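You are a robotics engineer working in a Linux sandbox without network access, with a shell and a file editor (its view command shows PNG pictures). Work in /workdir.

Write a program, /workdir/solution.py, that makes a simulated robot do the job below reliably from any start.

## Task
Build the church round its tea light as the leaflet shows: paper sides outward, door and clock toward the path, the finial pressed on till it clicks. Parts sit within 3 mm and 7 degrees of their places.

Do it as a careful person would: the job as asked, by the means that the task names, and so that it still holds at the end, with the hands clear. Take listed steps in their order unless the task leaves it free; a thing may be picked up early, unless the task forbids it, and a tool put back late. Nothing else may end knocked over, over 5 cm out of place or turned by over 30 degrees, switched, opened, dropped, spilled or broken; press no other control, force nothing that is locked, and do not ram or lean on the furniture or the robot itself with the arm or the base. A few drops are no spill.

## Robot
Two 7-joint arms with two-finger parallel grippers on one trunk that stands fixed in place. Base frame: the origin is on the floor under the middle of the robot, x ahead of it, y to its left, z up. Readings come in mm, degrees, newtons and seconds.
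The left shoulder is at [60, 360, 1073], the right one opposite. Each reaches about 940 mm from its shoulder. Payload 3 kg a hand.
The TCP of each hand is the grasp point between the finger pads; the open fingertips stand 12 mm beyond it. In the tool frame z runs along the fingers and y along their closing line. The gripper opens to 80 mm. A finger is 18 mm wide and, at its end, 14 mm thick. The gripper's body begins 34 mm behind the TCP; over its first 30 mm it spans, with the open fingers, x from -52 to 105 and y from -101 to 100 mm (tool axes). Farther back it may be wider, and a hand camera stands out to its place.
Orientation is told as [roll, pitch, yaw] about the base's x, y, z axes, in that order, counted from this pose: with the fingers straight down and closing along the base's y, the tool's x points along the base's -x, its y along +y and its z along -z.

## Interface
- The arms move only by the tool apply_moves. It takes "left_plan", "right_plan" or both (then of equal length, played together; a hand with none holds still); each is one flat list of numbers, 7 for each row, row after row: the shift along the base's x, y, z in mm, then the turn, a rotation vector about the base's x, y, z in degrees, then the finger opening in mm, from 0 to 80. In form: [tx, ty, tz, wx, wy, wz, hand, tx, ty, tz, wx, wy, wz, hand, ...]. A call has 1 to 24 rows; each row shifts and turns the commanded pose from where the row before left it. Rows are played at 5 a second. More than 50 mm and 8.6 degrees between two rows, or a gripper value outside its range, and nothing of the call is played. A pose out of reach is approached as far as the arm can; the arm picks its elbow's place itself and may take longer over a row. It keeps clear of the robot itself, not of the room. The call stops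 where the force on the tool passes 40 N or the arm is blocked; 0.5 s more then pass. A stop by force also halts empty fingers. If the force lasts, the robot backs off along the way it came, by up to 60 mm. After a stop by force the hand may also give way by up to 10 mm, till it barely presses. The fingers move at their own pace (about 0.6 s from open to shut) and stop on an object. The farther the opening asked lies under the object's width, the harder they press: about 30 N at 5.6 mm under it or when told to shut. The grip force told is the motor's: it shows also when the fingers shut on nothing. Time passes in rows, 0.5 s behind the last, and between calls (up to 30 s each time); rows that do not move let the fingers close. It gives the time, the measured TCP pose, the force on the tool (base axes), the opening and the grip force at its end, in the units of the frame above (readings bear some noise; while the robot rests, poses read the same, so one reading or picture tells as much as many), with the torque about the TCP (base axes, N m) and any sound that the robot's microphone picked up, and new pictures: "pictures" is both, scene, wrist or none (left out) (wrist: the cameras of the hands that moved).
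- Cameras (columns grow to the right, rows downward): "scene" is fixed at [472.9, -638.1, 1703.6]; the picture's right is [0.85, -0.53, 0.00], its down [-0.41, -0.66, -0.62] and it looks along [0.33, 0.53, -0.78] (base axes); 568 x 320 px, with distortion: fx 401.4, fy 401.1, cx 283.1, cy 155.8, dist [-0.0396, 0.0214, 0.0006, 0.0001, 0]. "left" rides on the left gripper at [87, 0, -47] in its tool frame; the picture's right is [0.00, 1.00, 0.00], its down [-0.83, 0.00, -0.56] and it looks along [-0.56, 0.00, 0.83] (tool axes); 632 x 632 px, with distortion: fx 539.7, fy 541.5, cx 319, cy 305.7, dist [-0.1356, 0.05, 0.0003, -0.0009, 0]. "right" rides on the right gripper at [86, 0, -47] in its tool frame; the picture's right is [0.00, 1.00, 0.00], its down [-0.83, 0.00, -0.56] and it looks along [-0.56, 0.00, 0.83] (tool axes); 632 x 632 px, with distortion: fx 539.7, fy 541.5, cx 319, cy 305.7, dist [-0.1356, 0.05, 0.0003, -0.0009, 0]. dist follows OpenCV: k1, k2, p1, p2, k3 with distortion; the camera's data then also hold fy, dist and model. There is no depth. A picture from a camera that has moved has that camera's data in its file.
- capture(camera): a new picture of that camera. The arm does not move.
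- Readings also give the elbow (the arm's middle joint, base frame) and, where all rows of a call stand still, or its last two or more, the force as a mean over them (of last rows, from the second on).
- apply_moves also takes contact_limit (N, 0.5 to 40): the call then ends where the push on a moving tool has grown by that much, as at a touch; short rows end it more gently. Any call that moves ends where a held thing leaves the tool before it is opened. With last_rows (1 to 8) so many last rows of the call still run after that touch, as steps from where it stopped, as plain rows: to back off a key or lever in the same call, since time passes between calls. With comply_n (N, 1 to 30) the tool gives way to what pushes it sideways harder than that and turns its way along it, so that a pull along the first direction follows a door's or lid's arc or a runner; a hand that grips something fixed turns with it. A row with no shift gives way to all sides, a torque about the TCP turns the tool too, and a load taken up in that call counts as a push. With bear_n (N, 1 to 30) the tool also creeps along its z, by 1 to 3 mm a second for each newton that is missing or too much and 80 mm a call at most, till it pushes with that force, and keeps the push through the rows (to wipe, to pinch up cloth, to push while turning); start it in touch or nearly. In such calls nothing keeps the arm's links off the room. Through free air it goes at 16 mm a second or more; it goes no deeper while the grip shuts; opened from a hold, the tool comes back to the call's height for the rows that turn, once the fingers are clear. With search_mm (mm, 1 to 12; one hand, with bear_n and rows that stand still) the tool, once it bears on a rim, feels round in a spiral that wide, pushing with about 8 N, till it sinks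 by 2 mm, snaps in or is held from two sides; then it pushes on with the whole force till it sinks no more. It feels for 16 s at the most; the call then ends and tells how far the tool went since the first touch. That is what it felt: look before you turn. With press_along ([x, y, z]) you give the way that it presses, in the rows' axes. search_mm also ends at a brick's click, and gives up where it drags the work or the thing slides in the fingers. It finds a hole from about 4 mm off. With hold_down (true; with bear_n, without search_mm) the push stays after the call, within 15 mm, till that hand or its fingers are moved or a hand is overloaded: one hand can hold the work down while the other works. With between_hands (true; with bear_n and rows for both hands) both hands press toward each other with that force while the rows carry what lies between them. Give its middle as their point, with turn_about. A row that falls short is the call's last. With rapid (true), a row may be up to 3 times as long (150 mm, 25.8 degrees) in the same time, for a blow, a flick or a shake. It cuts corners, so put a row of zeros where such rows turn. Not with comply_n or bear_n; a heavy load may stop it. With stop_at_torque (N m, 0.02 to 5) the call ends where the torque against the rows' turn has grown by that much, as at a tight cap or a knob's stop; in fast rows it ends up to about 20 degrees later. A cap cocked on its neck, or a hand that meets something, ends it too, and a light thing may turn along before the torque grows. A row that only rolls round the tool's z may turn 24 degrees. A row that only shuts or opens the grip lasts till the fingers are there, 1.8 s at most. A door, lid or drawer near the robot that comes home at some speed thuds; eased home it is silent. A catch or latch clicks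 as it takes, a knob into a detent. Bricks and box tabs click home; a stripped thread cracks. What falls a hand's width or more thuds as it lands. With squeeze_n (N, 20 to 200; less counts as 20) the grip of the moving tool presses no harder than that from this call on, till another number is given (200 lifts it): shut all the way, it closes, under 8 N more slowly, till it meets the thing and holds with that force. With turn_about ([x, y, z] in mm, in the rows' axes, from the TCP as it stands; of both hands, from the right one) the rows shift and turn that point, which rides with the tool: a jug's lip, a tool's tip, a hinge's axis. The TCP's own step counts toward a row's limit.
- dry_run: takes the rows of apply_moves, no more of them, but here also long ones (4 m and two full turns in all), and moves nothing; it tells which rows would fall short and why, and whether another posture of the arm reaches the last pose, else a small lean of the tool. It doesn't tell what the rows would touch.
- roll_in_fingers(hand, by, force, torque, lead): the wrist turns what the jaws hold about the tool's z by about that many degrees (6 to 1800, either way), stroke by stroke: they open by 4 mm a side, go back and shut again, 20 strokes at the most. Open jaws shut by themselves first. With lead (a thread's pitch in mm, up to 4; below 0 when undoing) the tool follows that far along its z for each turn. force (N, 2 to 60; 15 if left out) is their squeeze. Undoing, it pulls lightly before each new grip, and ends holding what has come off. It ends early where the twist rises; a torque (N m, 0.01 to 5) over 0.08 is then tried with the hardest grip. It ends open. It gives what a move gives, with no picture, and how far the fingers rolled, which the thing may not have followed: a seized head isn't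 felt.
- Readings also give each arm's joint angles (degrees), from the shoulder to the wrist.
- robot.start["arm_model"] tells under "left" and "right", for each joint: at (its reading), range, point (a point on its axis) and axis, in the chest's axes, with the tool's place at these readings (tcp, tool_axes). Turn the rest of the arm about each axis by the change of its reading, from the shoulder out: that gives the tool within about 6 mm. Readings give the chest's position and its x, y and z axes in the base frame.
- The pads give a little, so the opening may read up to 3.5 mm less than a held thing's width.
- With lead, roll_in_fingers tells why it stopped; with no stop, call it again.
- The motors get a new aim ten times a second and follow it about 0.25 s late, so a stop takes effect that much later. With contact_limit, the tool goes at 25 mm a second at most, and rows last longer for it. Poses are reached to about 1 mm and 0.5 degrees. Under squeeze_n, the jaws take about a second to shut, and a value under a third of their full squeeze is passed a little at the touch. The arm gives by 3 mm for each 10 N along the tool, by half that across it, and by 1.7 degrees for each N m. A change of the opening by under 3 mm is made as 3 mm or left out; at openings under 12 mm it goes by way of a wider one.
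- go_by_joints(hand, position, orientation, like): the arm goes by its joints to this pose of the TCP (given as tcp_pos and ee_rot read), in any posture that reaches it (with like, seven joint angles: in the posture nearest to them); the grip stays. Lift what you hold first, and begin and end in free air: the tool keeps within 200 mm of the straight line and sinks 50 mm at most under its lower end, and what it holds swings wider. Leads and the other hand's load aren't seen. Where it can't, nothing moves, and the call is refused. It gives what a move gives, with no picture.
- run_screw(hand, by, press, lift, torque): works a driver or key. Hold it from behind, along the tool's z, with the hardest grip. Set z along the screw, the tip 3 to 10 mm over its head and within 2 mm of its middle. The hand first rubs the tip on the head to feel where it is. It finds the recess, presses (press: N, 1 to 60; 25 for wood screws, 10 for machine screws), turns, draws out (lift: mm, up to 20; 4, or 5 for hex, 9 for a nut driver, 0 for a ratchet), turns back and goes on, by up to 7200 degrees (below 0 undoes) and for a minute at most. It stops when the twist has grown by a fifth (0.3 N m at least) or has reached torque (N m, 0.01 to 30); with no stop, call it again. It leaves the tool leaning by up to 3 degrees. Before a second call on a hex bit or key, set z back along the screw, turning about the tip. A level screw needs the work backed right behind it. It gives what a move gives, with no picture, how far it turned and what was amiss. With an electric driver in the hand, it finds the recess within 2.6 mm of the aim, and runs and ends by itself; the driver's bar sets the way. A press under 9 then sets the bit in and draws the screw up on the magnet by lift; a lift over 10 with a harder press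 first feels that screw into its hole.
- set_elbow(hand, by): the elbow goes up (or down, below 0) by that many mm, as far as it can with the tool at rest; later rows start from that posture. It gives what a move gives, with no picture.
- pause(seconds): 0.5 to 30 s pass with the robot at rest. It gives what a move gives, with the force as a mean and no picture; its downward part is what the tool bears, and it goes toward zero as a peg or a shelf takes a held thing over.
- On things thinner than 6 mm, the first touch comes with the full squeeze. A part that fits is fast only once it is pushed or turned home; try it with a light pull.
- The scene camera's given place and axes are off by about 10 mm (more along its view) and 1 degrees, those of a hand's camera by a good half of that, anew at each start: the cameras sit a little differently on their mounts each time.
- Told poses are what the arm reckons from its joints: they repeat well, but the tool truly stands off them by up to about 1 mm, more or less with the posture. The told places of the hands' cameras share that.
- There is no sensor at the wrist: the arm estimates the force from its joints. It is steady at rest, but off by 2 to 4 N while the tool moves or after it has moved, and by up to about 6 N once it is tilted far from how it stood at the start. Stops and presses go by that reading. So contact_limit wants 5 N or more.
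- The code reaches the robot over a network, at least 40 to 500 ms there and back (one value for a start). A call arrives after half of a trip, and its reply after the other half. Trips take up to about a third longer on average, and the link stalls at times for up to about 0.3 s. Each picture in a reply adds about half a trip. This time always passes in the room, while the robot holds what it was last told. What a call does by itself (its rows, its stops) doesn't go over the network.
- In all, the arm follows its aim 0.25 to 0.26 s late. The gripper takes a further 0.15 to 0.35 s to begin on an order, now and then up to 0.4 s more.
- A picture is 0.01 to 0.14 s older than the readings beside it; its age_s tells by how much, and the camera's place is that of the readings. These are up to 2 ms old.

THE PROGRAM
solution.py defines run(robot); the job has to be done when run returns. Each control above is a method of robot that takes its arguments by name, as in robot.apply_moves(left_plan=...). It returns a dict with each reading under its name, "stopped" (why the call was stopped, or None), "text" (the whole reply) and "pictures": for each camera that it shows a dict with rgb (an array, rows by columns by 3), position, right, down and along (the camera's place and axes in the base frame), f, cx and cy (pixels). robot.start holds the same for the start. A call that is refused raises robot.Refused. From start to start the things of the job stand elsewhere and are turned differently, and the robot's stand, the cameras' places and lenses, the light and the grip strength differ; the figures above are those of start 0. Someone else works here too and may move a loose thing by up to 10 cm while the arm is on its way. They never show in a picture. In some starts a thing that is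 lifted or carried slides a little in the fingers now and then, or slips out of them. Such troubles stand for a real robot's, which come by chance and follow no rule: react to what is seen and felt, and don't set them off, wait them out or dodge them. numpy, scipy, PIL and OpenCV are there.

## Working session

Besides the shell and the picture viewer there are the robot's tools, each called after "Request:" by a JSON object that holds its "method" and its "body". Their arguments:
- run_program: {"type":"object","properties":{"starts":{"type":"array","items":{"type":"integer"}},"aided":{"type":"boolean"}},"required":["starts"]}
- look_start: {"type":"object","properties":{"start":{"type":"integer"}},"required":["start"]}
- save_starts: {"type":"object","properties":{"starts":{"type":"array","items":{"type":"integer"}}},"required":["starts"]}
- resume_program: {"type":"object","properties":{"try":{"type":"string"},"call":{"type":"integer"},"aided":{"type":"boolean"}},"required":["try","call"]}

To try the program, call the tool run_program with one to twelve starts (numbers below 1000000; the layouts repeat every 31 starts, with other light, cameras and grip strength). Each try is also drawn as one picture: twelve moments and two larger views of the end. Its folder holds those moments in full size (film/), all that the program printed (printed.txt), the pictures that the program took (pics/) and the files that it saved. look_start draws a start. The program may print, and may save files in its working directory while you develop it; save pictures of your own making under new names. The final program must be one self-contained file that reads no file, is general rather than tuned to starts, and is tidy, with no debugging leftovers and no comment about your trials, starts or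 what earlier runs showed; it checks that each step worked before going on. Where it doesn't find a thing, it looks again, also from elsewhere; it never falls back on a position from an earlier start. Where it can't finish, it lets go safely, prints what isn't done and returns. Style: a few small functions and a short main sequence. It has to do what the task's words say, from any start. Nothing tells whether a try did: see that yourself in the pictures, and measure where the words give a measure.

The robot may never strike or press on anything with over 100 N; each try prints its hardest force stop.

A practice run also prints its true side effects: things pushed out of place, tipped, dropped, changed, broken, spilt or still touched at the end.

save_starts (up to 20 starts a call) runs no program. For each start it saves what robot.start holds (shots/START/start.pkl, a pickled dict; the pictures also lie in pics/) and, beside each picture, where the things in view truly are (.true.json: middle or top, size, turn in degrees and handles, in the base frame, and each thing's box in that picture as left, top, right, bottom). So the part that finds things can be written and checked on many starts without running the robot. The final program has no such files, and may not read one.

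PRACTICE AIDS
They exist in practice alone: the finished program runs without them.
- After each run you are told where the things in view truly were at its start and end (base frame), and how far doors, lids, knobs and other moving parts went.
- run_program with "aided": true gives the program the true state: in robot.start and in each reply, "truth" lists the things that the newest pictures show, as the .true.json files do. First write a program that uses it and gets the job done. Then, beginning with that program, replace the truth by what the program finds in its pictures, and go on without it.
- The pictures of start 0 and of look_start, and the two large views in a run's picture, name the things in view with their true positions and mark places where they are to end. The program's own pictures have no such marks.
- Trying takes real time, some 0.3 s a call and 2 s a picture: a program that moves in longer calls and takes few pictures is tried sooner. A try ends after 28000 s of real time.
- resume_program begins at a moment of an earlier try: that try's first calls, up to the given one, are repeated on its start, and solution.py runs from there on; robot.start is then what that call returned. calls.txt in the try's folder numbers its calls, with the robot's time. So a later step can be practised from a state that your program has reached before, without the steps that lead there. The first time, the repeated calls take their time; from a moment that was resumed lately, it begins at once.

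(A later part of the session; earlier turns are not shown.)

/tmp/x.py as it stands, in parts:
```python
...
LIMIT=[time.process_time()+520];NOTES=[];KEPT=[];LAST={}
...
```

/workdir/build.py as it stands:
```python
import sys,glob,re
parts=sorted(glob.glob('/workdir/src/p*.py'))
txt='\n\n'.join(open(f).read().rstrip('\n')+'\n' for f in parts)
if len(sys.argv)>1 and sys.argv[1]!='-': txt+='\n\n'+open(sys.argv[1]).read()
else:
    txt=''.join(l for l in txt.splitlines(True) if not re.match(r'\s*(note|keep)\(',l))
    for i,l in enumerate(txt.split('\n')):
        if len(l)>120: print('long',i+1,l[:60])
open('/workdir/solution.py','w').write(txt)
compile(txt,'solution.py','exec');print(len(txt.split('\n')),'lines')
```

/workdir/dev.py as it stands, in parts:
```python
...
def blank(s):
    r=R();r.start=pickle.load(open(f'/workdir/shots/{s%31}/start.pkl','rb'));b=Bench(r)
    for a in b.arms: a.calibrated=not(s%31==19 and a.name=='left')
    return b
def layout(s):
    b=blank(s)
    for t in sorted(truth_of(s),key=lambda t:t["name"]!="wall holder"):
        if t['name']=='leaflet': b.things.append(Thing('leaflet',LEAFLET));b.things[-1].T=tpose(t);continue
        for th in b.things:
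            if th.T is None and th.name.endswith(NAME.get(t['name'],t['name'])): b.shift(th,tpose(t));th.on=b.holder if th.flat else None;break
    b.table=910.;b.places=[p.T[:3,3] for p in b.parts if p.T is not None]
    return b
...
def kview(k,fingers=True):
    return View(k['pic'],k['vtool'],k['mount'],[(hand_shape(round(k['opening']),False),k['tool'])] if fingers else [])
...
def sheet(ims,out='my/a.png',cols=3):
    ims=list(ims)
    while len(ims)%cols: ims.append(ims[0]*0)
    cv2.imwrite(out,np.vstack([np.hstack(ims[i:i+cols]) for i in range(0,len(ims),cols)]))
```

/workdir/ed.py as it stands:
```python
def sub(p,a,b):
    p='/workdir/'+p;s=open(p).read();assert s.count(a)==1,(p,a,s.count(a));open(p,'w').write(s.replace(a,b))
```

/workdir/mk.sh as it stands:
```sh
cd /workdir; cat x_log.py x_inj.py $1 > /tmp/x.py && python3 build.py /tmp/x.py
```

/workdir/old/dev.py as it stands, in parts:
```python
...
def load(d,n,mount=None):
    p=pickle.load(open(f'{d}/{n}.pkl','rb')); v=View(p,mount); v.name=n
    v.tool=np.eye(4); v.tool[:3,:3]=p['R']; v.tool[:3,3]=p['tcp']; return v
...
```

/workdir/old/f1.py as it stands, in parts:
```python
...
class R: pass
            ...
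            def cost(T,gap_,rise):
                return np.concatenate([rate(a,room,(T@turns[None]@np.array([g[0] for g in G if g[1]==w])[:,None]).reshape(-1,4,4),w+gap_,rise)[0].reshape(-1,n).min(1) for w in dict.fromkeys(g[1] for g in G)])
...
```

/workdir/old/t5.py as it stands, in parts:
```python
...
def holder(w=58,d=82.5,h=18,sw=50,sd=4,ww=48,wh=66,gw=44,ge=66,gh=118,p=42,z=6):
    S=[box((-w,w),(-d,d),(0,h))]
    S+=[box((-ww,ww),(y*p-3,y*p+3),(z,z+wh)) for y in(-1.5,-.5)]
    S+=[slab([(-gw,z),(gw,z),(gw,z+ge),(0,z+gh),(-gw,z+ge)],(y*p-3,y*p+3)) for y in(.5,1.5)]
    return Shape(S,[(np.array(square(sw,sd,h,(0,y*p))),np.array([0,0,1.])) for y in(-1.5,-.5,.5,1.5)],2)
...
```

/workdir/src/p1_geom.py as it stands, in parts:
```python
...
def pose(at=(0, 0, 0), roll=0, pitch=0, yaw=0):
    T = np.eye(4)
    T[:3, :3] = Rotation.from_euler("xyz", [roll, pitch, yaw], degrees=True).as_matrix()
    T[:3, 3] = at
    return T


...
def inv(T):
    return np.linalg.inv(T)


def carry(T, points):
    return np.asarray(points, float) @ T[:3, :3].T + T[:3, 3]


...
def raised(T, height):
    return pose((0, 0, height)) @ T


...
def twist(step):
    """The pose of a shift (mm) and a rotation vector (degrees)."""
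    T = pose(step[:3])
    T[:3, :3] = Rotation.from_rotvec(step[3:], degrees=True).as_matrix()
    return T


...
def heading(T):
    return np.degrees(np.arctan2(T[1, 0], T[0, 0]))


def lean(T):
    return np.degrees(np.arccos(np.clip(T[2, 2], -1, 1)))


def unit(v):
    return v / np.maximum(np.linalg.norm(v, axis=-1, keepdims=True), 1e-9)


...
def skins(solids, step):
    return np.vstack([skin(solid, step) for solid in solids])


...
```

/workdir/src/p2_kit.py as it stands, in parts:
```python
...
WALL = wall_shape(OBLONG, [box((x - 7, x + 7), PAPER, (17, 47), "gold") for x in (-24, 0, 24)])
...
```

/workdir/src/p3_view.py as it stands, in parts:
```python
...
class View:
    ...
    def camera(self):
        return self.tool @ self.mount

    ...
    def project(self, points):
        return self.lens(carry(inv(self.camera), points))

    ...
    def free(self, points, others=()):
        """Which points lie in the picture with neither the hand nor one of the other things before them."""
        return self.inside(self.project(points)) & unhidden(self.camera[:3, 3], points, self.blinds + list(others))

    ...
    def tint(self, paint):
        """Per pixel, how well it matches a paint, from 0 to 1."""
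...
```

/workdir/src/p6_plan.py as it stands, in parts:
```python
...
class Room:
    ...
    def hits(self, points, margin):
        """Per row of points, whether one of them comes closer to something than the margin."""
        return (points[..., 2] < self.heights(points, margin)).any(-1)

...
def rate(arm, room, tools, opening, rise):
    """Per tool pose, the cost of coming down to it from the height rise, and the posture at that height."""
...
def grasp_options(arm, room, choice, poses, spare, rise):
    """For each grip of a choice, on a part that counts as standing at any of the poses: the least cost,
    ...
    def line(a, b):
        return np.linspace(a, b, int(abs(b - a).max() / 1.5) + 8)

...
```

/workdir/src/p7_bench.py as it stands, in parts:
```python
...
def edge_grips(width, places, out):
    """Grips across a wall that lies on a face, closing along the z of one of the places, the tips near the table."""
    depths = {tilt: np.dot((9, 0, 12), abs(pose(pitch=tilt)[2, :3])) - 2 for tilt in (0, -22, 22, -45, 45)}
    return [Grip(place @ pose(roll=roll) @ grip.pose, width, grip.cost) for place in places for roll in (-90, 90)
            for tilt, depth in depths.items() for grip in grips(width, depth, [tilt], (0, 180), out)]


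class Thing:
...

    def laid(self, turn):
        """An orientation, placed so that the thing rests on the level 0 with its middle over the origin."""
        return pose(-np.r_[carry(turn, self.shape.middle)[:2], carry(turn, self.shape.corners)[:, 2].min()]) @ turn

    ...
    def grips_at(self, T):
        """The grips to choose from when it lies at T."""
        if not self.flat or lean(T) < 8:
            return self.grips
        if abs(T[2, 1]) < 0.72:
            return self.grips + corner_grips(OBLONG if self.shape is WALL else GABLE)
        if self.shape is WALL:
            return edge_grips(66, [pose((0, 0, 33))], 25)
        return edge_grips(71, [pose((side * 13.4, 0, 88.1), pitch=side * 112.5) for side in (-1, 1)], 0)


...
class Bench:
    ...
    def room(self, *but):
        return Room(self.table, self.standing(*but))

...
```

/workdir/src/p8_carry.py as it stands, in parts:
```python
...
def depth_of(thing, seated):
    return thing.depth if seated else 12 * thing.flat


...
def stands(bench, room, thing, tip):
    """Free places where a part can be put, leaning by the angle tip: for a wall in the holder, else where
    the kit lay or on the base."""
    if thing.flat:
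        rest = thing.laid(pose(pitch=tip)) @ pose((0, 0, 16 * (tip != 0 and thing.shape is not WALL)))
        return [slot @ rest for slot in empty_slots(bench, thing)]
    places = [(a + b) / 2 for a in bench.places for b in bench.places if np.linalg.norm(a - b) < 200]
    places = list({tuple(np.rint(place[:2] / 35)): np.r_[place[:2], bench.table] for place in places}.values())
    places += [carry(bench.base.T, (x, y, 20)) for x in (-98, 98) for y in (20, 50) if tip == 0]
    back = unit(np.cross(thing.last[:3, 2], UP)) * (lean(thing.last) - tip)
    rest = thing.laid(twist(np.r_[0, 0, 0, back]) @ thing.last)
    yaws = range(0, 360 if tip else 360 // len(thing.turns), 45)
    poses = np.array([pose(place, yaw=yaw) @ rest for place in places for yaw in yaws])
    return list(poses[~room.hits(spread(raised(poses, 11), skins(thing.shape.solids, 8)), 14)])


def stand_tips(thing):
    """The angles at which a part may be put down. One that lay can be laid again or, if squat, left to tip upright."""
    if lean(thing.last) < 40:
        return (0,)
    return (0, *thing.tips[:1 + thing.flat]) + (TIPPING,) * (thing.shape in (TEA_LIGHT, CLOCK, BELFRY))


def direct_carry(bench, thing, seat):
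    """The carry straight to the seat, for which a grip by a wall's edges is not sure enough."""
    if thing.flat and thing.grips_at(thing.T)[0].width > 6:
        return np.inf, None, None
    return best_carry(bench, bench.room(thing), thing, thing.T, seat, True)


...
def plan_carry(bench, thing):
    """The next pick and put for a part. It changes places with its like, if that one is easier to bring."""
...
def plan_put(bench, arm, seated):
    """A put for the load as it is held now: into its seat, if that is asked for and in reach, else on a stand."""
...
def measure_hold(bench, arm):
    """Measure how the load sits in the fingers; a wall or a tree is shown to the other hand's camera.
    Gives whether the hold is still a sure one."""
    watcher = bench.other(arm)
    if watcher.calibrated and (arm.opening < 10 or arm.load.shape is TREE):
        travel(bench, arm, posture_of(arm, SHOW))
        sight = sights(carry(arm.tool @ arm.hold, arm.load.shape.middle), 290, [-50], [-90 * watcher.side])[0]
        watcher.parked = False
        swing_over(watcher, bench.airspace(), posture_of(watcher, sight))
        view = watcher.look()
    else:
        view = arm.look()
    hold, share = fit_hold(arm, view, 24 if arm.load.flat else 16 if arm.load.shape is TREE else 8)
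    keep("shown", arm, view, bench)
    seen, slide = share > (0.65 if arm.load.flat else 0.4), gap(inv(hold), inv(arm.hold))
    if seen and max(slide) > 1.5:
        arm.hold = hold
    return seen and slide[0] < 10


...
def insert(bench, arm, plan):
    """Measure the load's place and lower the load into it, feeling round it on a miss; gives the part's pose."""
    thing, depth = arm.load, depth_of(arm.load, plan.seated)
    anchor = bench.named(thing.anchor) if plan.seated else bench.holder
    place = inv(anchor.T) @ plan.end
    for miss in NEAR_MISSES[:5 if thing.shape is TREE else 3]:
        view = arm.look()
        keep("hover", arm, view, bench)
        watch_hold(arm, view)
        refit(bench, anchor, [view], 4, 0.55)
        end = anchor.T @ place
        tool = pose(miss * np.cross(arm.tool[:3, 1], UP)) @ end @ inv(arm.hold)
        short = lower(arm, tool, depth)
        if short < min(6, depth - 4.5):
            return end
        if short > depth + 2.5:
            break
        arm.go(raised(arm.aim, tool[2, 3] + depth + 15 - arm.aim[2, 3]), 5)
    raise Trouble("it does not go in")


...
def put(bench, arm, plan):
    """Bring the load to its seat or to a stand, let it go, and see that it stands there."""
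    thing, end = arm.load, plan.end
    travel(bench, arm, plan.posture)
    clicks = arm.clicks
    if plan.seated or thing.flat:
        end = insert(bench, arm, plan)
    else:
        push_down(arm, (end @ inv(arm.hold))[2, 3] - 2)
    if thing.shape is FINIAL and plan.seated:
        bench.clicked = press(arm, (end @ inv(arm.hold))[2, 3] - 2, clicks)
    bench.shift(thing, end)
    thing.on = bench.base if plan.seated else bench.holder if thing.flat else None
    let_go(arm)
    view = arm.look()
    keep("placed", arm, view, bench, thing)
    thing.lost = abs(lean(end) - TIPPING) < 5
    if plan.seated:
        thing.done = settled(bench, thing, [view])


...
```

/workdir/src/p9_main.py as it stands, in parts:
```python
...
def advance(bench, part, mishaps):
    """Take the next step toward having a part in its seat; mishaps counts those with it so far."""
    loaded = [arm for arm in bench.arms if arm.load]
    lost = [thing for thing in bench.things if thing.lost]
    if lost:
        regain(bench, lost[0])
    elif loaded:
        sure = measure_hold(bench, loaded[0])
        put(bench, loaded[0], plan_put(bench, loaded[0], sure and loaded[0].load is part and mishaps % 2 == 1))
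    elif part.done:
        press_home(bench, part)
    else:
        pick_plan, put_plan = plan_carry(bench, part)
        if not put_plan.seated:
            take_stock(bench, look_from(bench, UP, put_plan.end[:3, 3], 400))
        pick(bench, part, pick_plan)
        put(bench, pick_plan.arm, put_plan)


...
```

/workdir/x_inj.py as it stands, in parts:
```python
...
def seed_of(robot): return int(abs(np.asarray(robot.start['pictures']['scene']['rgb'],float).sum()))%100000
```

View /workdir/my/a.png

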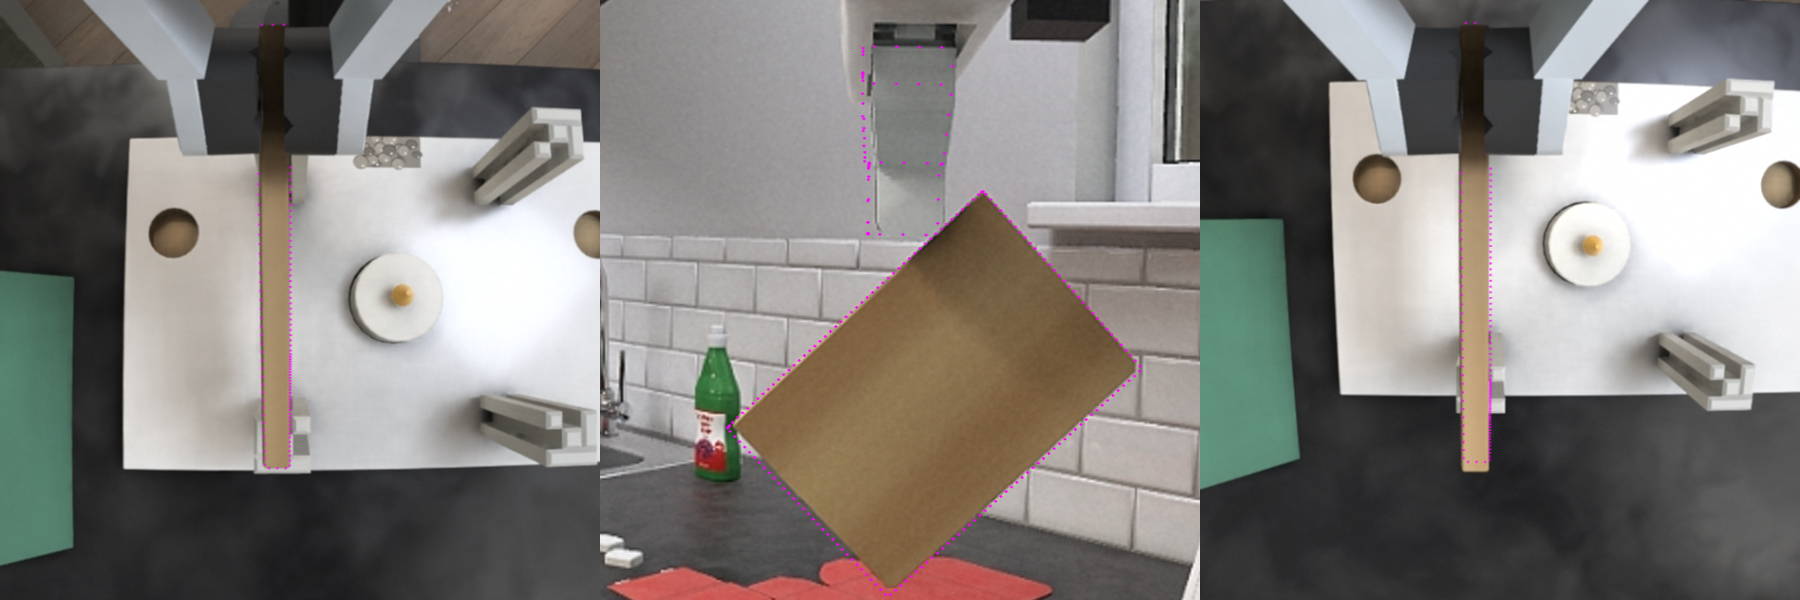

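```bash
cd /workdir && python3 - <<'EOF'
from ed import sub
p='src/p8_carry.py'
sub(p,"share > (0.65 if arm.load.flat else 0.4)","share > (0.55 if arm.load.flat else 0.4)")
sub(p,"if short < min(6, depth - 4.5):","if short < min(5 + depth / 10, depth - 4.5):")
EOF
cp -r src bak/src_037; cat x_inj.py x_wall.py x_rec.py; python3 sm.py 032 | cut -c1-400; ls runs/032*
```

```text
# drop injector: lets go of the load after a given path length
class Dropper(Logged):
    def __init__(s,r):
        super().__init__(r);s.left=None;s.pos={h:np.array(r.start[h+'_tcp_pos']) for h in('left','right')};s.rot={h:r.start[h+'_ee_rot'] for h in s.pos};s.hand=None;s.gripv=0
    def got(s,r):
        for h in s.pos: s.pos[h]=np.array(r[h+'_tcp_pos']);s.rot[h]=r[h+'_ee_rot']
        s.last=r
        if 'left the tool' in str(r['stopped']): s.left=None
        return r
    def drop(s,h,rows):
        rows=np.array(rows,float).reshape(-1,7);cum=np.cumsum(np.linalg.norm(rows[:,:3],axis=1));i=int(np.searchsorted(cum,s.left))
        i0=max(0,i-1);rows=rows[:i+2];rows[i0:,6]=min(80,s.last[h+'_opening']+7);s.left=None
        for k in range(0,len(rows),24): r=Logged.__getattr__(s,'apply_moves')(**{h+'_plan':rows[k:k+24].ravel().tolist()})
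        r=dict(r);r['stopped']='the held thing left the tool';print('  INJECT at',r[h+'_tcp_pos']);return s.got(r)
    def apply_moves(s,**a):
        h='left' if 'left_plan' in a else 'right'
        if s.left is not None and h==s.hand:
            d=np.linalg.norm(np.reshape(a[h+'_plan'],(-1,7))[:,:3],axis=1).sum()
            if d>=s.left: return s.drop(h,a[h+'_plan'])
            s.left-=d
        return s.got(Logged.__getattr__(s,'apply_moves')(**a))
    def go_by_joints(s,**a):
        h=a['hand']
        if s.left is not None and h==s.hand:
            A=pose(s.pos[h],*s.rot[h]);B=pose(a['position'],*a['orientation']);d=gap(A,B)[0]
            if d>=s.left:
                w=untwist(B@inv(A))[3:];n=int(max(d/22,np.linalg.norm(w)/7))+1
                return s.drop(h,[[*(B-A)[:3,3]/n,*w/n,0]]*n)
            s.left-=d
        return s.got(Logged.__getattr__(s,'go_by_joints')(**a))
DROPS={}
plain_go=Arm.go
def armed_go(arm,T,pace=15.0,**o):
    if arm.load and pace==10 and DROPS.get(arm.load.name) and arm.robot.left is None:
        arm.robot.left,arm.robot.hand=DROPS[arm.load.name].pop(0),arm.name;print('  WILL DROP',arm.load.name,round(arm.robot.left))
    return plain_go(arm,T,pace,**o)
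Arm.go=armed_go
plain_let_go=let_go
def let_go(arm):
    arm.robot.left=None;plain_let_go(arm)
def seed_of(robot): return int(abs(np.asarray(robot.start['pictures']['scene']['rgb'],float).sum()))%100000
def topple(bench,part,rng):
    a,u=plan_carry(bench,part);pick(bench,part,a);arm=a.arm;room=bench.room();c=bench.holder.T[:3,3]
    for _ in range(3000):
        p=c+np.r_[rng.uniform(-200,200,2),0];q=carry(inv(bench.base.T),p)
        if q[1]<-40 or (q[0]<-260 and q[1]<90): continue
        T=pose(p,yaw=rng.uniform(0,360))@pose((0,0,4),roll=rng.choice([-25,25]))
        F=pose(p,yaw=heading(T))@pose((0,0,4),roll=90*np.sign(T[2,1]))
        if room.hits(carry(F,skins(part.shape.solids,6))[None]+[0,0,10],15)[0]: continue
        cost,post=rate(arm,room,(T@inv(arm.hold))[None],40,40)
        if cost[0]<6: break
    else: raise Trouble('no place')
    travel(bench,arm,post[0]);arm.go(T@inv(arm.hold),5);arm.load=None;arm.set_grip(40);arm.go(arm.aim@pose((0,0,-45)),10);arm.set_grip(80)
    part.last=T;part.lost=True;print('  INJECT at',p)
def run(robot):
    rng=np.random.default_rng(seed_of(robot));t0=time.process_time();bench=Bench(Dropper(robot))
    try:
        survey(bench);parts=bench.parts
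        for p in parts[:1]+parts[5:]: p.done=True
        bench.clicked=True
        for p in parts[1:5]: p.done=True
        for p in parts[1:5]:
            p.done=False
            try:
                topple(bench,p,rng);build(bench)
            except Trouble as e:
                print('Not done',e);p.done=True;p.lost=False
                if any(a.load for a in bench.arms): break
    except Exception: print('CRASH',traceback.format_exc()[-700:])
    print('cpu',round(time.process_time()-t0))
    pickle.dump(KEPT,open('kept.pkl','wb'))
NAMES={'tea light':.3,'roof':.4,'clock block':.5,'belfry':.5,'spire':.6,'finial':.6,'first tree':.6,'second tree':.6}
def run(robot):
    rng=np.random.default_rng(seed_of(robot));t0=time.process_time();LIMIT[0]=t0+800;bench=Bench(Dropper(robot))
    for name,p in NAMES.items():
        if rng.random()<p: DROPS[name]=[rng.uniform(60,310)]
    try:
        survey(bench)
        while undone(bench):
            try: build(bench)
            except Trouble as e:
                print('Not done',e);i=bench.parts.index(undone(bench)[0]);bench.robot_fail=1
                for a in bench.arms:
                    a.robot.left=None
                    if a.load: set_down(bench,a)
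                for p in bench.parts[i:10 if 4<i<10 else i+1]: p.done=True;p.lost=False;bench.clicked|=p.shape is FINIAL
                for p in bench.things: p.lost=False
        clear_hands(bench)
    except Exception: print('CRASH',traceback.format_exc()[-500:])
    print('cpu',round(time.process_time()-t0))
    pickle.dump(KEPT,open('kept.pkl','wb'))
032_start0:
  first wall@57l30|r.79|c19:.83 t89 [803 450 913]|!111 it is out of reach|r.8|c21:.79 t90 [825 387 913]|r.44|r.42|r.52|r.41|r.72|c27:.73 t90 [665 190 925]|r.35|r.32|r.75|c31:.73 t86 [665 190 923]|r.42|r.52|r.21|r.8|c36:.76 t89 [803 450 913]|r.38|r.7|c39:.64 t90 [635 204 925]|!391 the first wall is nowhere to be seen|r.81|c41:.75 t89 [803 450 913]|r.42|r.42|r.52|r.38|r.79|c47:.63 t78 [690 179 924]|
  second wall@1950r30|r.81|c156:.76 t90 [810 30 913]|r.52|r.53|r.53|r.75|c161:.84 t90 [575 232 924]|!2083 it is out of reach|r.76|c163:.73 t87 [597 222 924]|r.7|c165:.69 t73 [687 179 913]|r.82|c167:.83 t89 [803 450 913]|!2162 it is out of reach|r.85|c169:.75 t89 [803 450 913]|r.42|r.44|r.49|r.38|r.75|c175:.86 t90 [644 222 925]|!2299 it is out of reach|r.68|c177:.68 t92 [627 228 927]|r.57|c179:.53 
  blue gable@3531l0|M blue gable [837 383 918] t86@3562|r.85|c271:.87 t86 [833 324 914]|!3580 it is out of reach|r.82|c273:.82 t86 [833 324 914]|!3604 it is out of reach|r.82|c275:.87 t86 [833 324 915]|!3630 it is out of reach|r.82|c277:.83 t86 [833 324 914]|!3656 it is out of reach|r.8|c279:.87 t86 [833 324 914]|!3682 it is out of reach|r.8|c281:.82 t86 [833 324 914]|!3708 it is out of reach|r.81
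  red door gable@3784l0|M red door gable [792 155 913] t90@3809|r.89|c290:.94 t90 [829 201 912]|!3830 it is out of reach|r.95|c292:.95 t90 [829 201 912]|!3858 it is out of reach|r.93|c294:.94 t90 [829 201 912]|!3885 it is out of reach|r.93|c296:.95 t90 [829 201 912]|!3912 it is out of reach|r.93|c298:.96 t90 [829 201 912]|!3939 it is out of reach|r.94|c300:.97 t90 [829 200 912]|!3967 it is out of 
calls.txt
film
film.png
kept.pkl
log.txt
moves.txt
n000_base_base.jpg
n001_cal_base.jpg
n002_cal_base.jpg
n003_cal_base.jpg
n004_cal_base.jpg
n005_tips_tips.jpg
n006_tips_tips.jpg
n007_tips_tips.jpg
n008_tips_tips.jpg
n009_cal_base.jpg
n010_cal_base.jpg
n011_cal_base.jpg
n012_cal_base.jpg
n013_tips_tips.jpg
n014_tips_tips.jpg
n015_tips_tips.jpg
n016_tips_tips.jpg
n017_measure_wall_holder.jpg
n018_rummage_first_window_wall.jpg
n019_closer_first_window_wall.jpg
n020_rummage_first_window_wall.jpg
n021_closer_first_window_wall.jpg
n022_rummage_first_window_wall.jpg
n023_rummage_first_window_wall.jpg
n024_rummage_first_window_wall.jpg
n025_rummage_first_window_wall.jpg
n026_rummage_first_window_wall.jpg
n027_closer_first_window_wall.jpg
n028_rummage_first_window_wall.jpg
n029_rummage_first_window_wall.jpg
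n030_rummage_first_window_wall.jpg
n031_closer_first_window_wall.jpg
n032_rummage_first_window_wall.jpg
n033_rummage_first_window_wall.jpg
n034_rummage_first_window_wall.jpg
n035_rummage_first_window_wall.jpg
n036_closer_first_window_wall.jpg
n037_rummage_first_window_wall.jpg
n038_rummage_first_window_wall.jpg
n039_closer_first_window_wall.jpg
n040_rummage_first_window_wall.jpg
n041_closer_first_window_wall.jpg
n042_rummage_first_window_wall.jpg
n043_rummage_first_window_wall.jpg
n044_rummage_first_window_wall.jpg
n045_rummage_first_window_wall.jpg
n046_rummage_first_window_wall.jpg
n047_closer_first_window_wall.jpg
n048_rummage_first_window_wall.jpg
n049_rummage_first_window_wall.jpg
n050_rummage_first_window_wall.jpg
n051_closer_first_window_wall.jpg
n052_rummage_first_window_wall.jpg
n053_rummage_first_window_wall.jpg
n054_rummage_first_window_wall.jpg
n055_rummage_first_window_wall.jpg
n056_closer_first_window_wall.jpg
n057_rummage_first_window_wall.jpg
n058_rummage_first_window_wall.jpg
n059_closer_first_window_wall.jpg
n060_rummage_first_window_wall.jpg
n061_closer_first_window_wall.jpg
n062_rummage_first_window_wall.jpg
n063_rummage_first_window_wall.jpg
n064_rummage_first_window_wall.jpg
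n065_rummage_first_window_wall.jpg
n066_rummage_first_window_wall.jpg
n067_closer_first_window_wall.jpg
n068_rummage_first_window_wall.jpg
n069_rummage_first_window_wall.jpg
n070_rummage_first_window_wall.jpg
n071_closer_first_window_wall.jpg
n072_rummage_first_window_wall.jpg
n073_rummage_first_window_wall.jpg
n074_closer_first_window_wall.jpg
n075_rummage_first_window_wall.jpg
n076_rummage_first_window_wall.jpg
n077_closer_first_window_wall.jpg
n078_rummage_first_window_wall.jpg
n079_rummage_first_window_wall.jpg
n080_closer_first_window_wall.jpg
n081_rummage_first_window_wall.jpg
n082_closer_first_window_wall.jpg
n083_rummage_first_window_wall.jpg
n084_rummage_first_window_wall.jpg
n085_rummage_first_window_wall.jpg
n086_rummage_first_window_wall.jpg
n087_rummage_first_window_wall.jpg
n088_closer_first_window_wall.jpg
n089_rummage_first_window_wall.jpg
n090_rummage_first_window_wall.jpg
n091_rummage_first_window_wall.jpg
n092_closer_first_window_wall.jpg
n093_rummage_first_window_wall.jpg
n094_rummage_first_window_wall.jpg
n095_rummage_first_window_wall.jpg
n096_rummage_first_window_wall.jpg
n097_closer_first_window_wall.jpg
n098_rummage_first_window_wall.jpg
n099_closer_first_window_wall.jpg
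n100_rummage_first_window_wall.jpg
n101_closer_first_window_wall.jpg
n102_rummage_first_window_wall.jpg
n103_rummage_first_window_wall.jpg
n104_rummage_first_window_wall.jpg
n105_closer_first_window_wall.jpg
n106_rummage_first_window_wall.jpg
n107_rummage_first_window_wall.jpg
n108_closer_first_window_wall.jpg
n109_rummage_first_window_wall.jpg
n110_rummage_first_window_wall.jpg
n111_rummage_first_window_wall.jpg
n112_closer_first_window_wall.jpg
n113_rummage_first_window_wall.jpg
n114_rummage_first_window_wall.jpg
n115_rummage_first_window_wall.jpg
n116_rummage_first_window_wall.jpg
n117_closer_first_window_wall.jpg
n118_rummage_first_window_wall.jpg
n119_rummage_first_window_wall.jpg
n120_closer_first_window_wall.jpg
n121_rummage_first_window_wall.jpg
n122_closer_first_window_wall.jpg
n123_rummage_first_window_wall.jpg
n124_rummage_first_window_wall.jpg
n125_rummage_first_window_wall.jpg
n126_rummage_first_window_wall.jpg
n127_rummage_first_window_wall.jpg
n128_closer_first_window_wall.jpg
n129_rummage_first_window_wall.jpg
n130_rummage_first_window_wall.jpg
n131_rummage_first_window_wall.jpg
n132_closer_first_window_wall.jpg
n133_rummage_first_window_wall.jpg
n134_closer_first_window_wall.jpg
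n135_rummage_first_window_wall.jpg
n136_rummage_first_window_wall.jpg
n137_closer_first_window_wall.jpg
n138_rummage_first_window_wall.jpg
n139_closer_first_window_wall.jpg
n140_rummage_first_window_wall.jpg
n141_rummage_first_window_wall.jpg
n142_rummage_first_window_wall.jpg
n143_rummage_first_window_wall.jpg
n144_rummage_first_window_wall.jpg
n145_closer_first_window_wall.jpg
n146_rummage_first_window_wall.jpg
n147_rummage_first_window_wall.jpg
n148_rummage_first_window_wall.jpg
n149_rummage_first_window_wall.jpg
n150_closer_first_window_wall.jpg
n151_rummage_first_window_wall.jpg
n152_rummage_first_window_wall.jpg
n153_closer_first_window_wall.jpg
n154_measure_wall_holder.jpg
n155_rummage_second_window_wall.jpg
n156_closer_second_window_wall.jpg
n157_rummage_second_window_wall.jpg
n158_rummage_second_window_wall.jpg
n159_rummage_second_window_wall.jpg
n160_rummage_second_window_wall.jpg
n161_closer_second_window_wall.jpg
n162_rummage_second_window_wall.jpg
n163_closer_second_window_wall.jpg
n164_rummage_second_window_wall.jpg
n165_closer_second_window_wall.jpg
n166_rummage_second_window_wall.jpg
n167_closer_second_window_wall.jpg
n168_rummage_second_window_wall.jpg
n169_closer_second_window_wall.jpg
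n170_rummage_second_window_wall.jpg
n171_rummage_second_window_wall.jpg
n172_rummage_second_window_wall.jpg
n173_rummage_second_window_wall.jpg
n174_rummage_second_window_wall.jpg
n175_closer_second_window_wall.jpg
n176_rummage_second_window_wall.jpg
n177_closer_second_window_wall.jpg
n178_rummage_second_window_wall.jpg
n179_closer_second_window_wall.jpg
n180_rummage_second_window_wall.jpg
n181_closer_second_window_wall.jpg
n182_rummage_second_window_wall.jpg
n183_closer_second_window_wall.jpg
n184_rummage_second_window_wall.jpg
n185_rummage_second_window_wall.jpg
n186_closer_second_window_wall.jpg
n187_rummage_second_window_wall.jpg
n188_rummage_second_window_wall.jpg
n189_rummage_second_window_wall.jpg
n190_closer_second_window_wall.jpg
n191_rummage_second_window_wall.jpg
n192_rummage_second_window_wall.jpg
n193_rummage_second_window_wall.jpg
n194_rummage_second_window_wall.jpg
n195_closer_second_window_wall.jpg
n196_rummage_second_window_wall.jpg
n197_rummage_second_window_wall.jpg
n198_closer_second_window_wall.jpg
n199_rummage_second_window_wall.jpg
n200_closer_second_window_wall.jpg
n201_rummage_second_window_wall.jpg
n202_rummage_second_window_wall.jpg
n203_closer_second_window_wall.jpg
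n204_rummage_second_window_wall.jpg
n205_closer_second_window_wall.jpg
n206_rummage_second_window_wall.jpg
n207_rummage_second_window_wall.jpg
n208_closer_second_window_wall.jpg
n209_rummage_second_window_wall.jpg
n210_rummage_second_window_wall.jpg
n211_rummage_second_window_wall.jpg
n212_closer_second_window_wall.jpg
n213_rummage_second_window_wall.jpg
n214_rummage_second_window_wall.jpg
n215_rummage_second_window_wall.jpg
n216_rummage_second_window_wall.jpg
n217_closer_second_window_wall.jpg
n218_rummage_second_window_wall.jpg
n219_rummage_second_window_wall.jpg
n220_closer_second_window_wall.jpg
n221_rummage_second_window_wall.jpg
n222_closer_second_window_wall.jpg
n223_rummage_second_window_wall.jpg
n224_rummage_second_window_wall.jpg
n225_closer_second_window_wall.jpg
n226_rummage_second_window_wall.jpg
n227_closer_second_window_wall.jpg
n228_rummage_second_window_wall.jpg
n229_rummage_second_window_wall.jpg
n230_closer_second_window_wall.jpg
n231_rummage_second_window_wall.jpg
n232_rummage_second_window_wall.jpg
n233_rummage_second_window_wall.jpg
n234_closer_second_window_wall.jpg
n235_rummage_second_window_wall.jpg
n236_rummage_second_window_wall.jpg
n237_rummage_second_window_wall.jpg
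n238_rummage_second_window_wall.jpg
n239_closer_second_window_wall.jpg
n240_rummage_second_window_wall.jpg
n241_rummage_second_window_wall.jpg
n242_closer_second_window_wall.jpg
n243_rummage_second_window_wall.jpg
n244_closer_second_window_wall.jpg
n245_rummage_second_window_wall.jpg
n246_closer_second_window_wall.jpg
n247_rummage_second_window_wall.jpg
n248_closer_second_window_wall.jpg
n249_rummage_second_window_wall.jpg
n250_closer_second_window_wall.jpg
n251_rummage_second_window_wall.jpg
n252_closer_second_window_wall.jpg
n253_rummage_second_window_wall.jpg
n254_rummage_second_window_wall.jpg
n255_rummage_second_window_wall.jpg
n256_rummage_second_window_wall.jpg
n257_rummage_second_window_wall.jpg
n258_closer_second_window_wall.jpg
n259_rummage_second_window_wall.jpg
n260_rummage_second_window_wall.jpg
n261_rummage_second_window_wall.jpg
n262_rummage_second_window_wall.jpg
n263_closer_second_window_wall.jpg
n264_rummage_second_window_wall.jpg
n265_rummage_second_window_wall.jpg
n266_closer_second_window_wall.jpg
n267_rummage_second_window_wall.jpg
n268_closer_second_window_wall.jpg
n269_measure_wall_holder.jpg
n270_rummage_blue_window_gable.jpg
n271_closer_blue_window_gable.jpg
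n272_rummage_blue_window_gable.jpg
n273_closer_blue_window_gable.jpg
n274_rummage_blue_window_gable.jpg
n275_closer_blue_window_gable.jpg
n276_rummage_blue_window_gable.jpg
n277_closer_blue_window_gable.jpg
n278_rummage_blue_window_gable.jpg
n279_closer_blue_window_gable.jpg
n280_rummage_blue_window_gable.jpg
n281_closer_blue_window_gable.jpg
n282_rummage_blue_window_gable.jpg
n283_closer_blue_window_gable.jpg
n284_rummage_blue_window_gable.jpg
n285_closer_blue_window_gable.jpg
n286_rummage_blue_window_gable.jpg
n287_closer_blue_window_gable.jpg
n288_measure_wall_holder.jpg
n289_rummage_red_door_gable.jpg
n290_closer_red_door_gable.jpg
n291_rummage_red_door_gable.jpg
n292_closer_red_door_gable.jpg
n293_rummage_red_door_gable.jpg
n294_closer_red_door_gable.jpg
n295_rummage_red_door_gable.jpg
n296_closer_red_door_gable.jpg
n297_rummage_red_door_gable.jpg
n298_closer_red_door_gable.jpg
n299_rummage_red_door_gable.jpg
n300_closer_red_door_gable.jpg
n301_rummage_red_door_gable.jpg
n302_closer_red_door_gable.jpg
n303_rummage_red_door_gable.jpg
n304_closer_red_door_gable.jpg
n305_rummage_red_door_gable.jpg
n306_closer_red_door_gable.jpg
printed.txt
solution.py
```

```bash
cd /workdir && python3 - <<'EOF'
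from ed import sub
p='src/p7_bench.py'
sub(p,'''    def laid(self, turn):''','''    def prone(self, T):
        """Whether it is a wall that lies on a face at T."""
        return self.flat and abs(T[2, 1]) > 0.72

    def laid(self, turn):''')
sub(p,"        if abs(T[2, 1]) < 0.72:\n","        if not self.prone(T):\n")
p='src/p8_carry.py'
sub(p,'''    return thing.depth if seated else 12 * thing.flat
''','''    """How deep a part goes into its seat, or else into its stand."""
    return thing.depth if seated else 12 * (thing.flat and not thing.prone(thing.last))
''')
sub(p,'''    """Free places where a part can be put, leaning by the angle tip: for a wall in the holder, else where
    the kit lay or on the base."""
    if thing.flat:
''','''    """Free places where a part can be put, leaning by the angle tip: for a wall that is held by its faces
    in the holder, else where the kit lay or on the base."""
    if depth_of(thing, False):
''')
sub(p,'''    rest = thing.laid(twist(np.r_[0, 0, 0, back]) @ thing.last)
''','''    rest = thing.laid(pose(pitch=tip) if thing.flat else twist(np.r_[0, 0, 0, back]) @ thing.last)
''')
sub(p,'''    if lean(thing.last) < 40:
        return (0,)
''','''    if lean(thing.last) < 40:
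        return (0,)
    if thing.prone(thing.last):
        return thing.tips[:2] if thing.shape is WALL else (0,)
''')
sub(p,"    if thing.flat and thing.grips_at(thing.T)[0].width > 6:\n","    if thing.prone(thing.T):\n")
sub(p,'''    thing, end = arm.load, plan.end
''','''    thing, end, depth = arm.load, plan.end, depth_of(arm.load, plan.seated)
''')
sub(p,"    if plan.seated or thing.flat:\n","    if depth:\n")
sub(p,"bench.holder if thing.flat else None\n    let_go","bench.holder if depth else None\n    let_go")
sub('src/p9_main.py','''        put(bench, loaded[0], plan_put(bench, loaded[0], sure and loaded[0].load is part and mishaps % 2 == 1))
''','''        put(bench, loaded[0], plan_put(bench, loaded[0], sure and loaded[0].load is part and mishaps % 2 == 1))
''')
EOF
(timeout 500 python3 t8.py 1 6 'first window' 'second window' & timeout 500 python3 t8.py 2 6 'blue' 'red'; wait)
```

```text
blue flat: 25L5>0>R0 11XXX[0,0] 21XXX[0,0] 0L7>0>R0 7XXX[0,0] 19s
first window flat: 14hR4>90>R3 3R4>90>R1 22L6>90>R2 11XXX[0,5] 5R6>90>R3 20s
first window edge: 29(180)L3>90>L1 24(90)L3>0>L2 17(90)L2>90>L1 10h(90)L6>0>L2 16(90)L1 5h(90)L4>0>L2 7s
blue edge: 12(135)XXX[0,0] 21(135)XXX[0,0] 16(90)L3>0>L1 17(135)XXX[2,0] 14(135)L3>90>R2 16s
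red flat: 25hL5>0>L0 24hL5>0>L0 7L5>0>L0 8hL5>0>L0 28XXX[0,0] 8hL5>0>L0 14s
red edge: 17h(135)L2>90>L1 4(90)L2 14h(90)L3 7(90)L3>90>L2 17h(135)L2>90>L1 4s
second window flat: 11XXX[0,0] 21XXX[6,7] 14XXX[0,2] 17XXX[1,3] 17XXX[0,0] 30s
second window edge: 18h(180)XXX[0,3] 27h(180)L2>90>L1 14h(90)L2 8(90)XXX[4,11] 11(90)L2 5(90)R1 6s
```

```bash
cd /workdir && python3 - <<'EOF'
from ed import sub
sub('x_wall.py','''        if cost[0]<6: break
''','''        F=raised(F,-1)
        if cost[0]<6 and sum((grasp_options(k,room,part.grips_at(F),F@part.turns,5,65)[0]<9).sum() for k in bench.arms if k.calibrated)>5: break
''')
sub('x_wall.py',"t0=time.process_time();bench","t0=time.process_time();LIMIT[0]=t0+700;bench")
sub('x_wall.py',"        for p in parts[1:5]:\n            p.done=False","        for p in parts[1:5]:\n            if seed_of(robot)%2 and p is parts[2]: continue\n            p.done=False")
EOF
sh mk.sh x_wall.py
```

```text
2014 lines
```

Request:
{"method": "run_program", "body": {"starts": [0,3], "aided": true}}

```text
start 0: the program ran to its end; ended at 152 s after 73 calls; force stops 0; side effects: church side r is still touched; picture: runs/037_start0/film.png
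truly, at the start (base frame, mm): church base middle [652.0, -32.0, 951.0], turned -90.0 degrees; battery tea light middle [562.0, -196.0, 928.0], turned 26.0 degrees; window wall middle [598.0, 233.0, 949.0], turned -115.0 degrees; window wall middle [636.0, 215.0, 949.0], turned -115.0 degrees; red door gable middle [674.0, 197.0, 975.0], turned -115.0 degrees; blue window gable middle [712.0, 180.0, 975.0], turned -115.0 degrees; church roof middle [705.0, -244.0, 955.0], turned -90.0 degrees; clock block middle [767.0, -363.0, 929.0], turned 34.0 degrees; belfry middle [632.0, -359.0, 934.0], turned 50.0 degrees; spire middle [896.0, -335.0, 941.0], turned -126.0 degrees; snowy tree middle [682.0, 354.0, 957.0], turned 13.0 degrees; snowy tree middle [753.0, 300.0, 957.0], turned 166.0 degrees; finial middle [818.0, -332.0, 919.0], turned -25.0 degrees; wall holder middle [655.0, 206.0, 919.0], turned -115.0 degrees; leaflet middle [1005.0, -51.0, 1043.0], turned -84.0 degrees
truly, at the end (base frame, mm): church base middle [652.0, -32.0, 951.0], turned -90.0 degrees; battery tea light middle [562.0, -196.0, 928.0], turned 26.0 degrees; window wall middle [598.0, 233.0, 949.0], turned -115.0 degrees; window wall middle [636.0, 215.0, 1015.0], turned -115.0 degrees; red door gable middle [674.0, 197.0, 975.0], turned -115.0 degrees; blue window gable middle [712.0, 180.0, 975.0], turned -115.0 degrees; church roof middle [705.0, -244.0, 955.0], turned -90.0 degrees; clock block middle [767.0, -363.0, 929.0], turned 34.0 degrees; belfry middle [632.0, -359.0, 934.0], turned 50.0 degrees; spire middle [896.0, -335.0, 941.0], turned -126.0 degrees; snowy tree middle [682.0, 354.0, 957.0], turned 13.0 degrees; snowy tree middle [753.0, 300.0, 957.0], turned 166.0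 degrees; finial middle [818.0, -332.0, 919.0], turned -25.0 degrees; wall holder middle [655.0, 206.0, 919.0], turned -115.0 degrees; house ornament middle [551.0, 354.0, 919.0], turned -40.0 degrees; glitter tin middle [620.0, 422.0, 919.0], turned -45.0 degrees
truly, parts that move: red mailer front wall turns from 90 (shut) to 0 (open) degrees: 0 at the start, 0 to 0 on the way, 0 at the end; red mailer right front ear turns from 90 (shut) to 0 (open) degrees: -0 at the start, -0 to -0 on the way, -0 at the end

start 3: the program ran to its end; ended at 141 s after 63 calls; force stops 0; side effects: church side r is still touched; picture: runs/037_start3/film.png
truly, at the start (base frame, mm): church base middle [652.0, -32.0, 951.0], turned -90.0 degrees; battery tea light middle [743.0, -458.0, 928.0], turned 88.0 degrees; window wall middle [591.0, 185.0, 949.0], turned -90.0 degrees; window wall middle [633.0, 185.0, 949.0], turned -90.0 degrees; red door gable middle [675.0, 185.0, 975.0], turned -90.0 degrees; blue window gable middle [717.0, 186.0, 975.0], turned -90.0 degrees; church roof middle [728.0, -244.0, 955.0], turned -81.0 degrees; clock block middle [587.0, -275.0, 929.0], turned -82.0 degrees; belfry middle [595.0, -345.0, 934.0], turned -95.0 degrees; spire middle [820.0, -399.0, 941.0], turned 42.0 degrees; snowy tree middle [785.0, 383.0, 957.0], turned 137.0 degrees; snowy tree middle [791.0, 115.0, 957.0], turned -77.0 degrees; finial middle [662.0, -443.0, 919.0], turned -178.0 degrees; wall holder middle [654.0, 185.0, 919.0], turned -90.0 degrees
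truly, at the end (base frame, mm): church base middle [652.0, -32.0, 951.0], turned -90.0 degrees; battery tea light middle [743.0, -458.0, 928.0], turned 88.0 degrees; window wall middle [591.0, 185.0, 949.0], turned -90.0 degrees; window wall middle [632.0, 186.0, 1014.0], turned -89.0 degrees; red door gable middle [675.0, 185.0, 975.0], turned -90.0 degrees; blue window gable middle [717.0, 186.0, 975.0], turned -90.0 degrees; church roof middle [728.0, -244.0, 955.0], turned -81.0 degrees; clock block middle [587.0, -275.0, 929.0], turned -82.0 degrees; belfry middle [595.0, -345.0, 934.0], turned -95.0 degrees; spire middle [820.0, -399.0, 941.0], turned 42.0 degrees; snowy tree middle [785.0, 383.0, 957.0], turned 137.0 degrees; snowy tree middle [791.0, 115.0, 957.0], turned -77.0 degrees; finial middle [662.0, -443.0, 919.0], turned -178.0 degrees; wall holder middle [654.0, 185.0, 919.0], turned -90.0 degrees; glitter tin middle [620.0, 422.0, 919.0], turned -45.0 degrees; red mailer right inner wall middle [533.0, 474.0, 911.0], turned to 0.0 degrees (shut 90.0, open 0.0)
truly, parts that move: red mailer right inner wall turns from 90 (shut) to 0 (open) degrees: 0 at the start, 0 to 0 on the way, 0 at the end; red mailer right front ear turns from 90 (shut) to 0 (open) degrees: -0 at the start, -0 to -0 on the way, -0 at the end; red mailer right outer wall turns from 90 (shut) to 0 (open) degrees: -0 at the start, -0 to -0 on the way, -0 at the end; red mailer right wall top turns from 90 (shut) to 0 (open) degrees: 0 at the start, 0 to 0 on the way, 0 at the end; red mailer front wall turns from 90 (shut) to 0 (open) degrees: 0 at the start, 0 to 0 on the way, 0 at the end
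```

```bash
cd /workdir && grep -E "Not|CRASH" runs/037*/log.txt; python3 - <<'EOF'
from ed import sub
sub('x_wall.py',"c=bench.holder.T[:3,3]","c=np.r_[bench.holder.T[:2,3],bench.table]")
sub('src/p7_bench.py',"abs(pose(pitch=tilt)[2, :3])) - 2 for","abs(pose(pitch=tilt)[2, :3])) - 1.5 for")
EOF
cat > t10.py <<'EOF'
from dev import *
rng=np.random.default_rng(0)
for s in (0,3):
    b=layout(s);part=b.parts[1];a,u=plan_carry(b,part);arm=a.arm;hold=inv(a.grip.pose);room=b.room(part);c=np.r_[b.holder.T[:2,3],b.table];n=[0,0,0]
    for _ in range(1500):
        p=c+np.r_[rng.uniform(-200,200,2),0];q=carry(inv(b.base.T),p)
        if q[1]<-40 or (q[0]<-260 and q[1]<90): continue
        T=pose(p,yaw=rng.uniform(0,360))@pose((0,0,4),roll=rng.choice([-25,25]))
        F=pose(p,yaw=heading(T))@pose((0,0,3),roll=90*np.sign(T[2,1]))
        if room.hits(carry(F,skins(part.shape.solids,6))[None]+[0,0,11],15)[0]: continue
        n[0]+=1;cost,post=rate(arm,room,(T@inv(hold))[None],40,40)
        if cost[0]<6:
            n[1]+=1;print(p,[int((grasp_options(k,room,part.grips_at(F),F@part.turns,5,65)[0]<9).sum()) for k in b.arms])
        if n[1]>7: break
    print(s,n)
EOF
python3 t10.py
```

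```text
runs/037_start0/log.txt:Not done no place
runs/037_start3/log.txt:Not done no place
[825.97 393.17 910.  ] [0, 4]
[847.78 234.56 910.  ] [0, 1]
[830.16  43.91 910.  ] [1, 1]
[749.87 350.16 910.  ] [0, 0]
[831.94 326.9  910.  ] [0, 1]
[768.53 159.6  910.  ] [0, 0]
[771.06 392.05 910.  ] [0, 1]
[854.23  37.51 910.  ] [0, 0]
0 [53, 8, 0]
[751.32 374.72 910.  ] [0, 1]
[819.42 148.52 910.  ] [0, 0]
[846.29 267.74 910.  ] [0, 4]
[799.46 204.46 910.  ] [0, 1]
[830.9   -1.15 910.  ] [2, 2]
[845.43 157.7  910.  ] [0, 0]
[759.07 346.3  910.  ] [0, 1]
3 [131, 7, 0]
```

```bash
cd /workdir && cat > t11.py <<'EOF'
from dev import *
ims=[]
for d in ['036_start217','031_start200','031_start206']:
    s=int(d.split('start')[1])
    for k in pickle.load(open(f'runs/{d}/kept.pkl','rb')):
        v=kview(k)
        for n,T in k['things']:
            if T is None or 'window wall' not in n: continue
            eye=v.camera[:3,3];c=carry(T,(0,-3,33));f=unit(eye-c)@-T[:3,1]
            others=[(t.shape,T2) for t,(n2,T2) in zip(blank(s).things,k['things']) if T2 is not None and n2!=n]
            pts=carry(T,[(x,-3.2,z) for x in(-30,0,30) for z in(14,33,52)])
            if f>.55 and np.linalg.norm(eye-c)<330 and v.free(pts,others).all():
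                X,Z=np.meshgrid(np.arange(-52,52,.25),np.arange(72,-6,-.25))
                px=v.project(carry(T,np.c_[X.ravel(),-3+0*X.ravel(),Z.ravel()])).reshape(*X.shape,2).astype(np.float32)
                im=cv2.remap(v.rgb[:,:,::-1],px,None,cv2.INTER_CUBIC);g=cv2.remap(v.tint('gold'),px,None,cv2.INTER_LINEAR)
                m=(abs(X)<35)&(Z>8)&(Z<58);print(d,k['when'],k['name'],round(f,2),(g*Z)[m].sum()/g[m].sum())
                for z in(0,33,66): cv2.line(im,(0,int((72-z)*4)),(20,int((72-z)*4)),(255,0,255))
                ims.append(im)
sheet(ims[:6])
EOF
python3 t11.py
```

```text
Traceback (most recent call last):
  File "/workdir/t11.py", line 19, in <module>
    sheet(ims[:6])
    ~~~~~^^^^^^^^^
  File "/workdir/dev.py", line 52, in sheet
    cv2.imwrite(out,np.vstack([np.hstack(ims[i:i+cols]) for i in range(0,len(ims),cols)]))
                    ~~~~~~~~~^^^^^^^^^^^^^^^^^^^^^^^^^^^^^^^^^^^^^^^^^^^^^^^^^^^^^^^^^^^^
ValueError: need at least one array to concatenate
```

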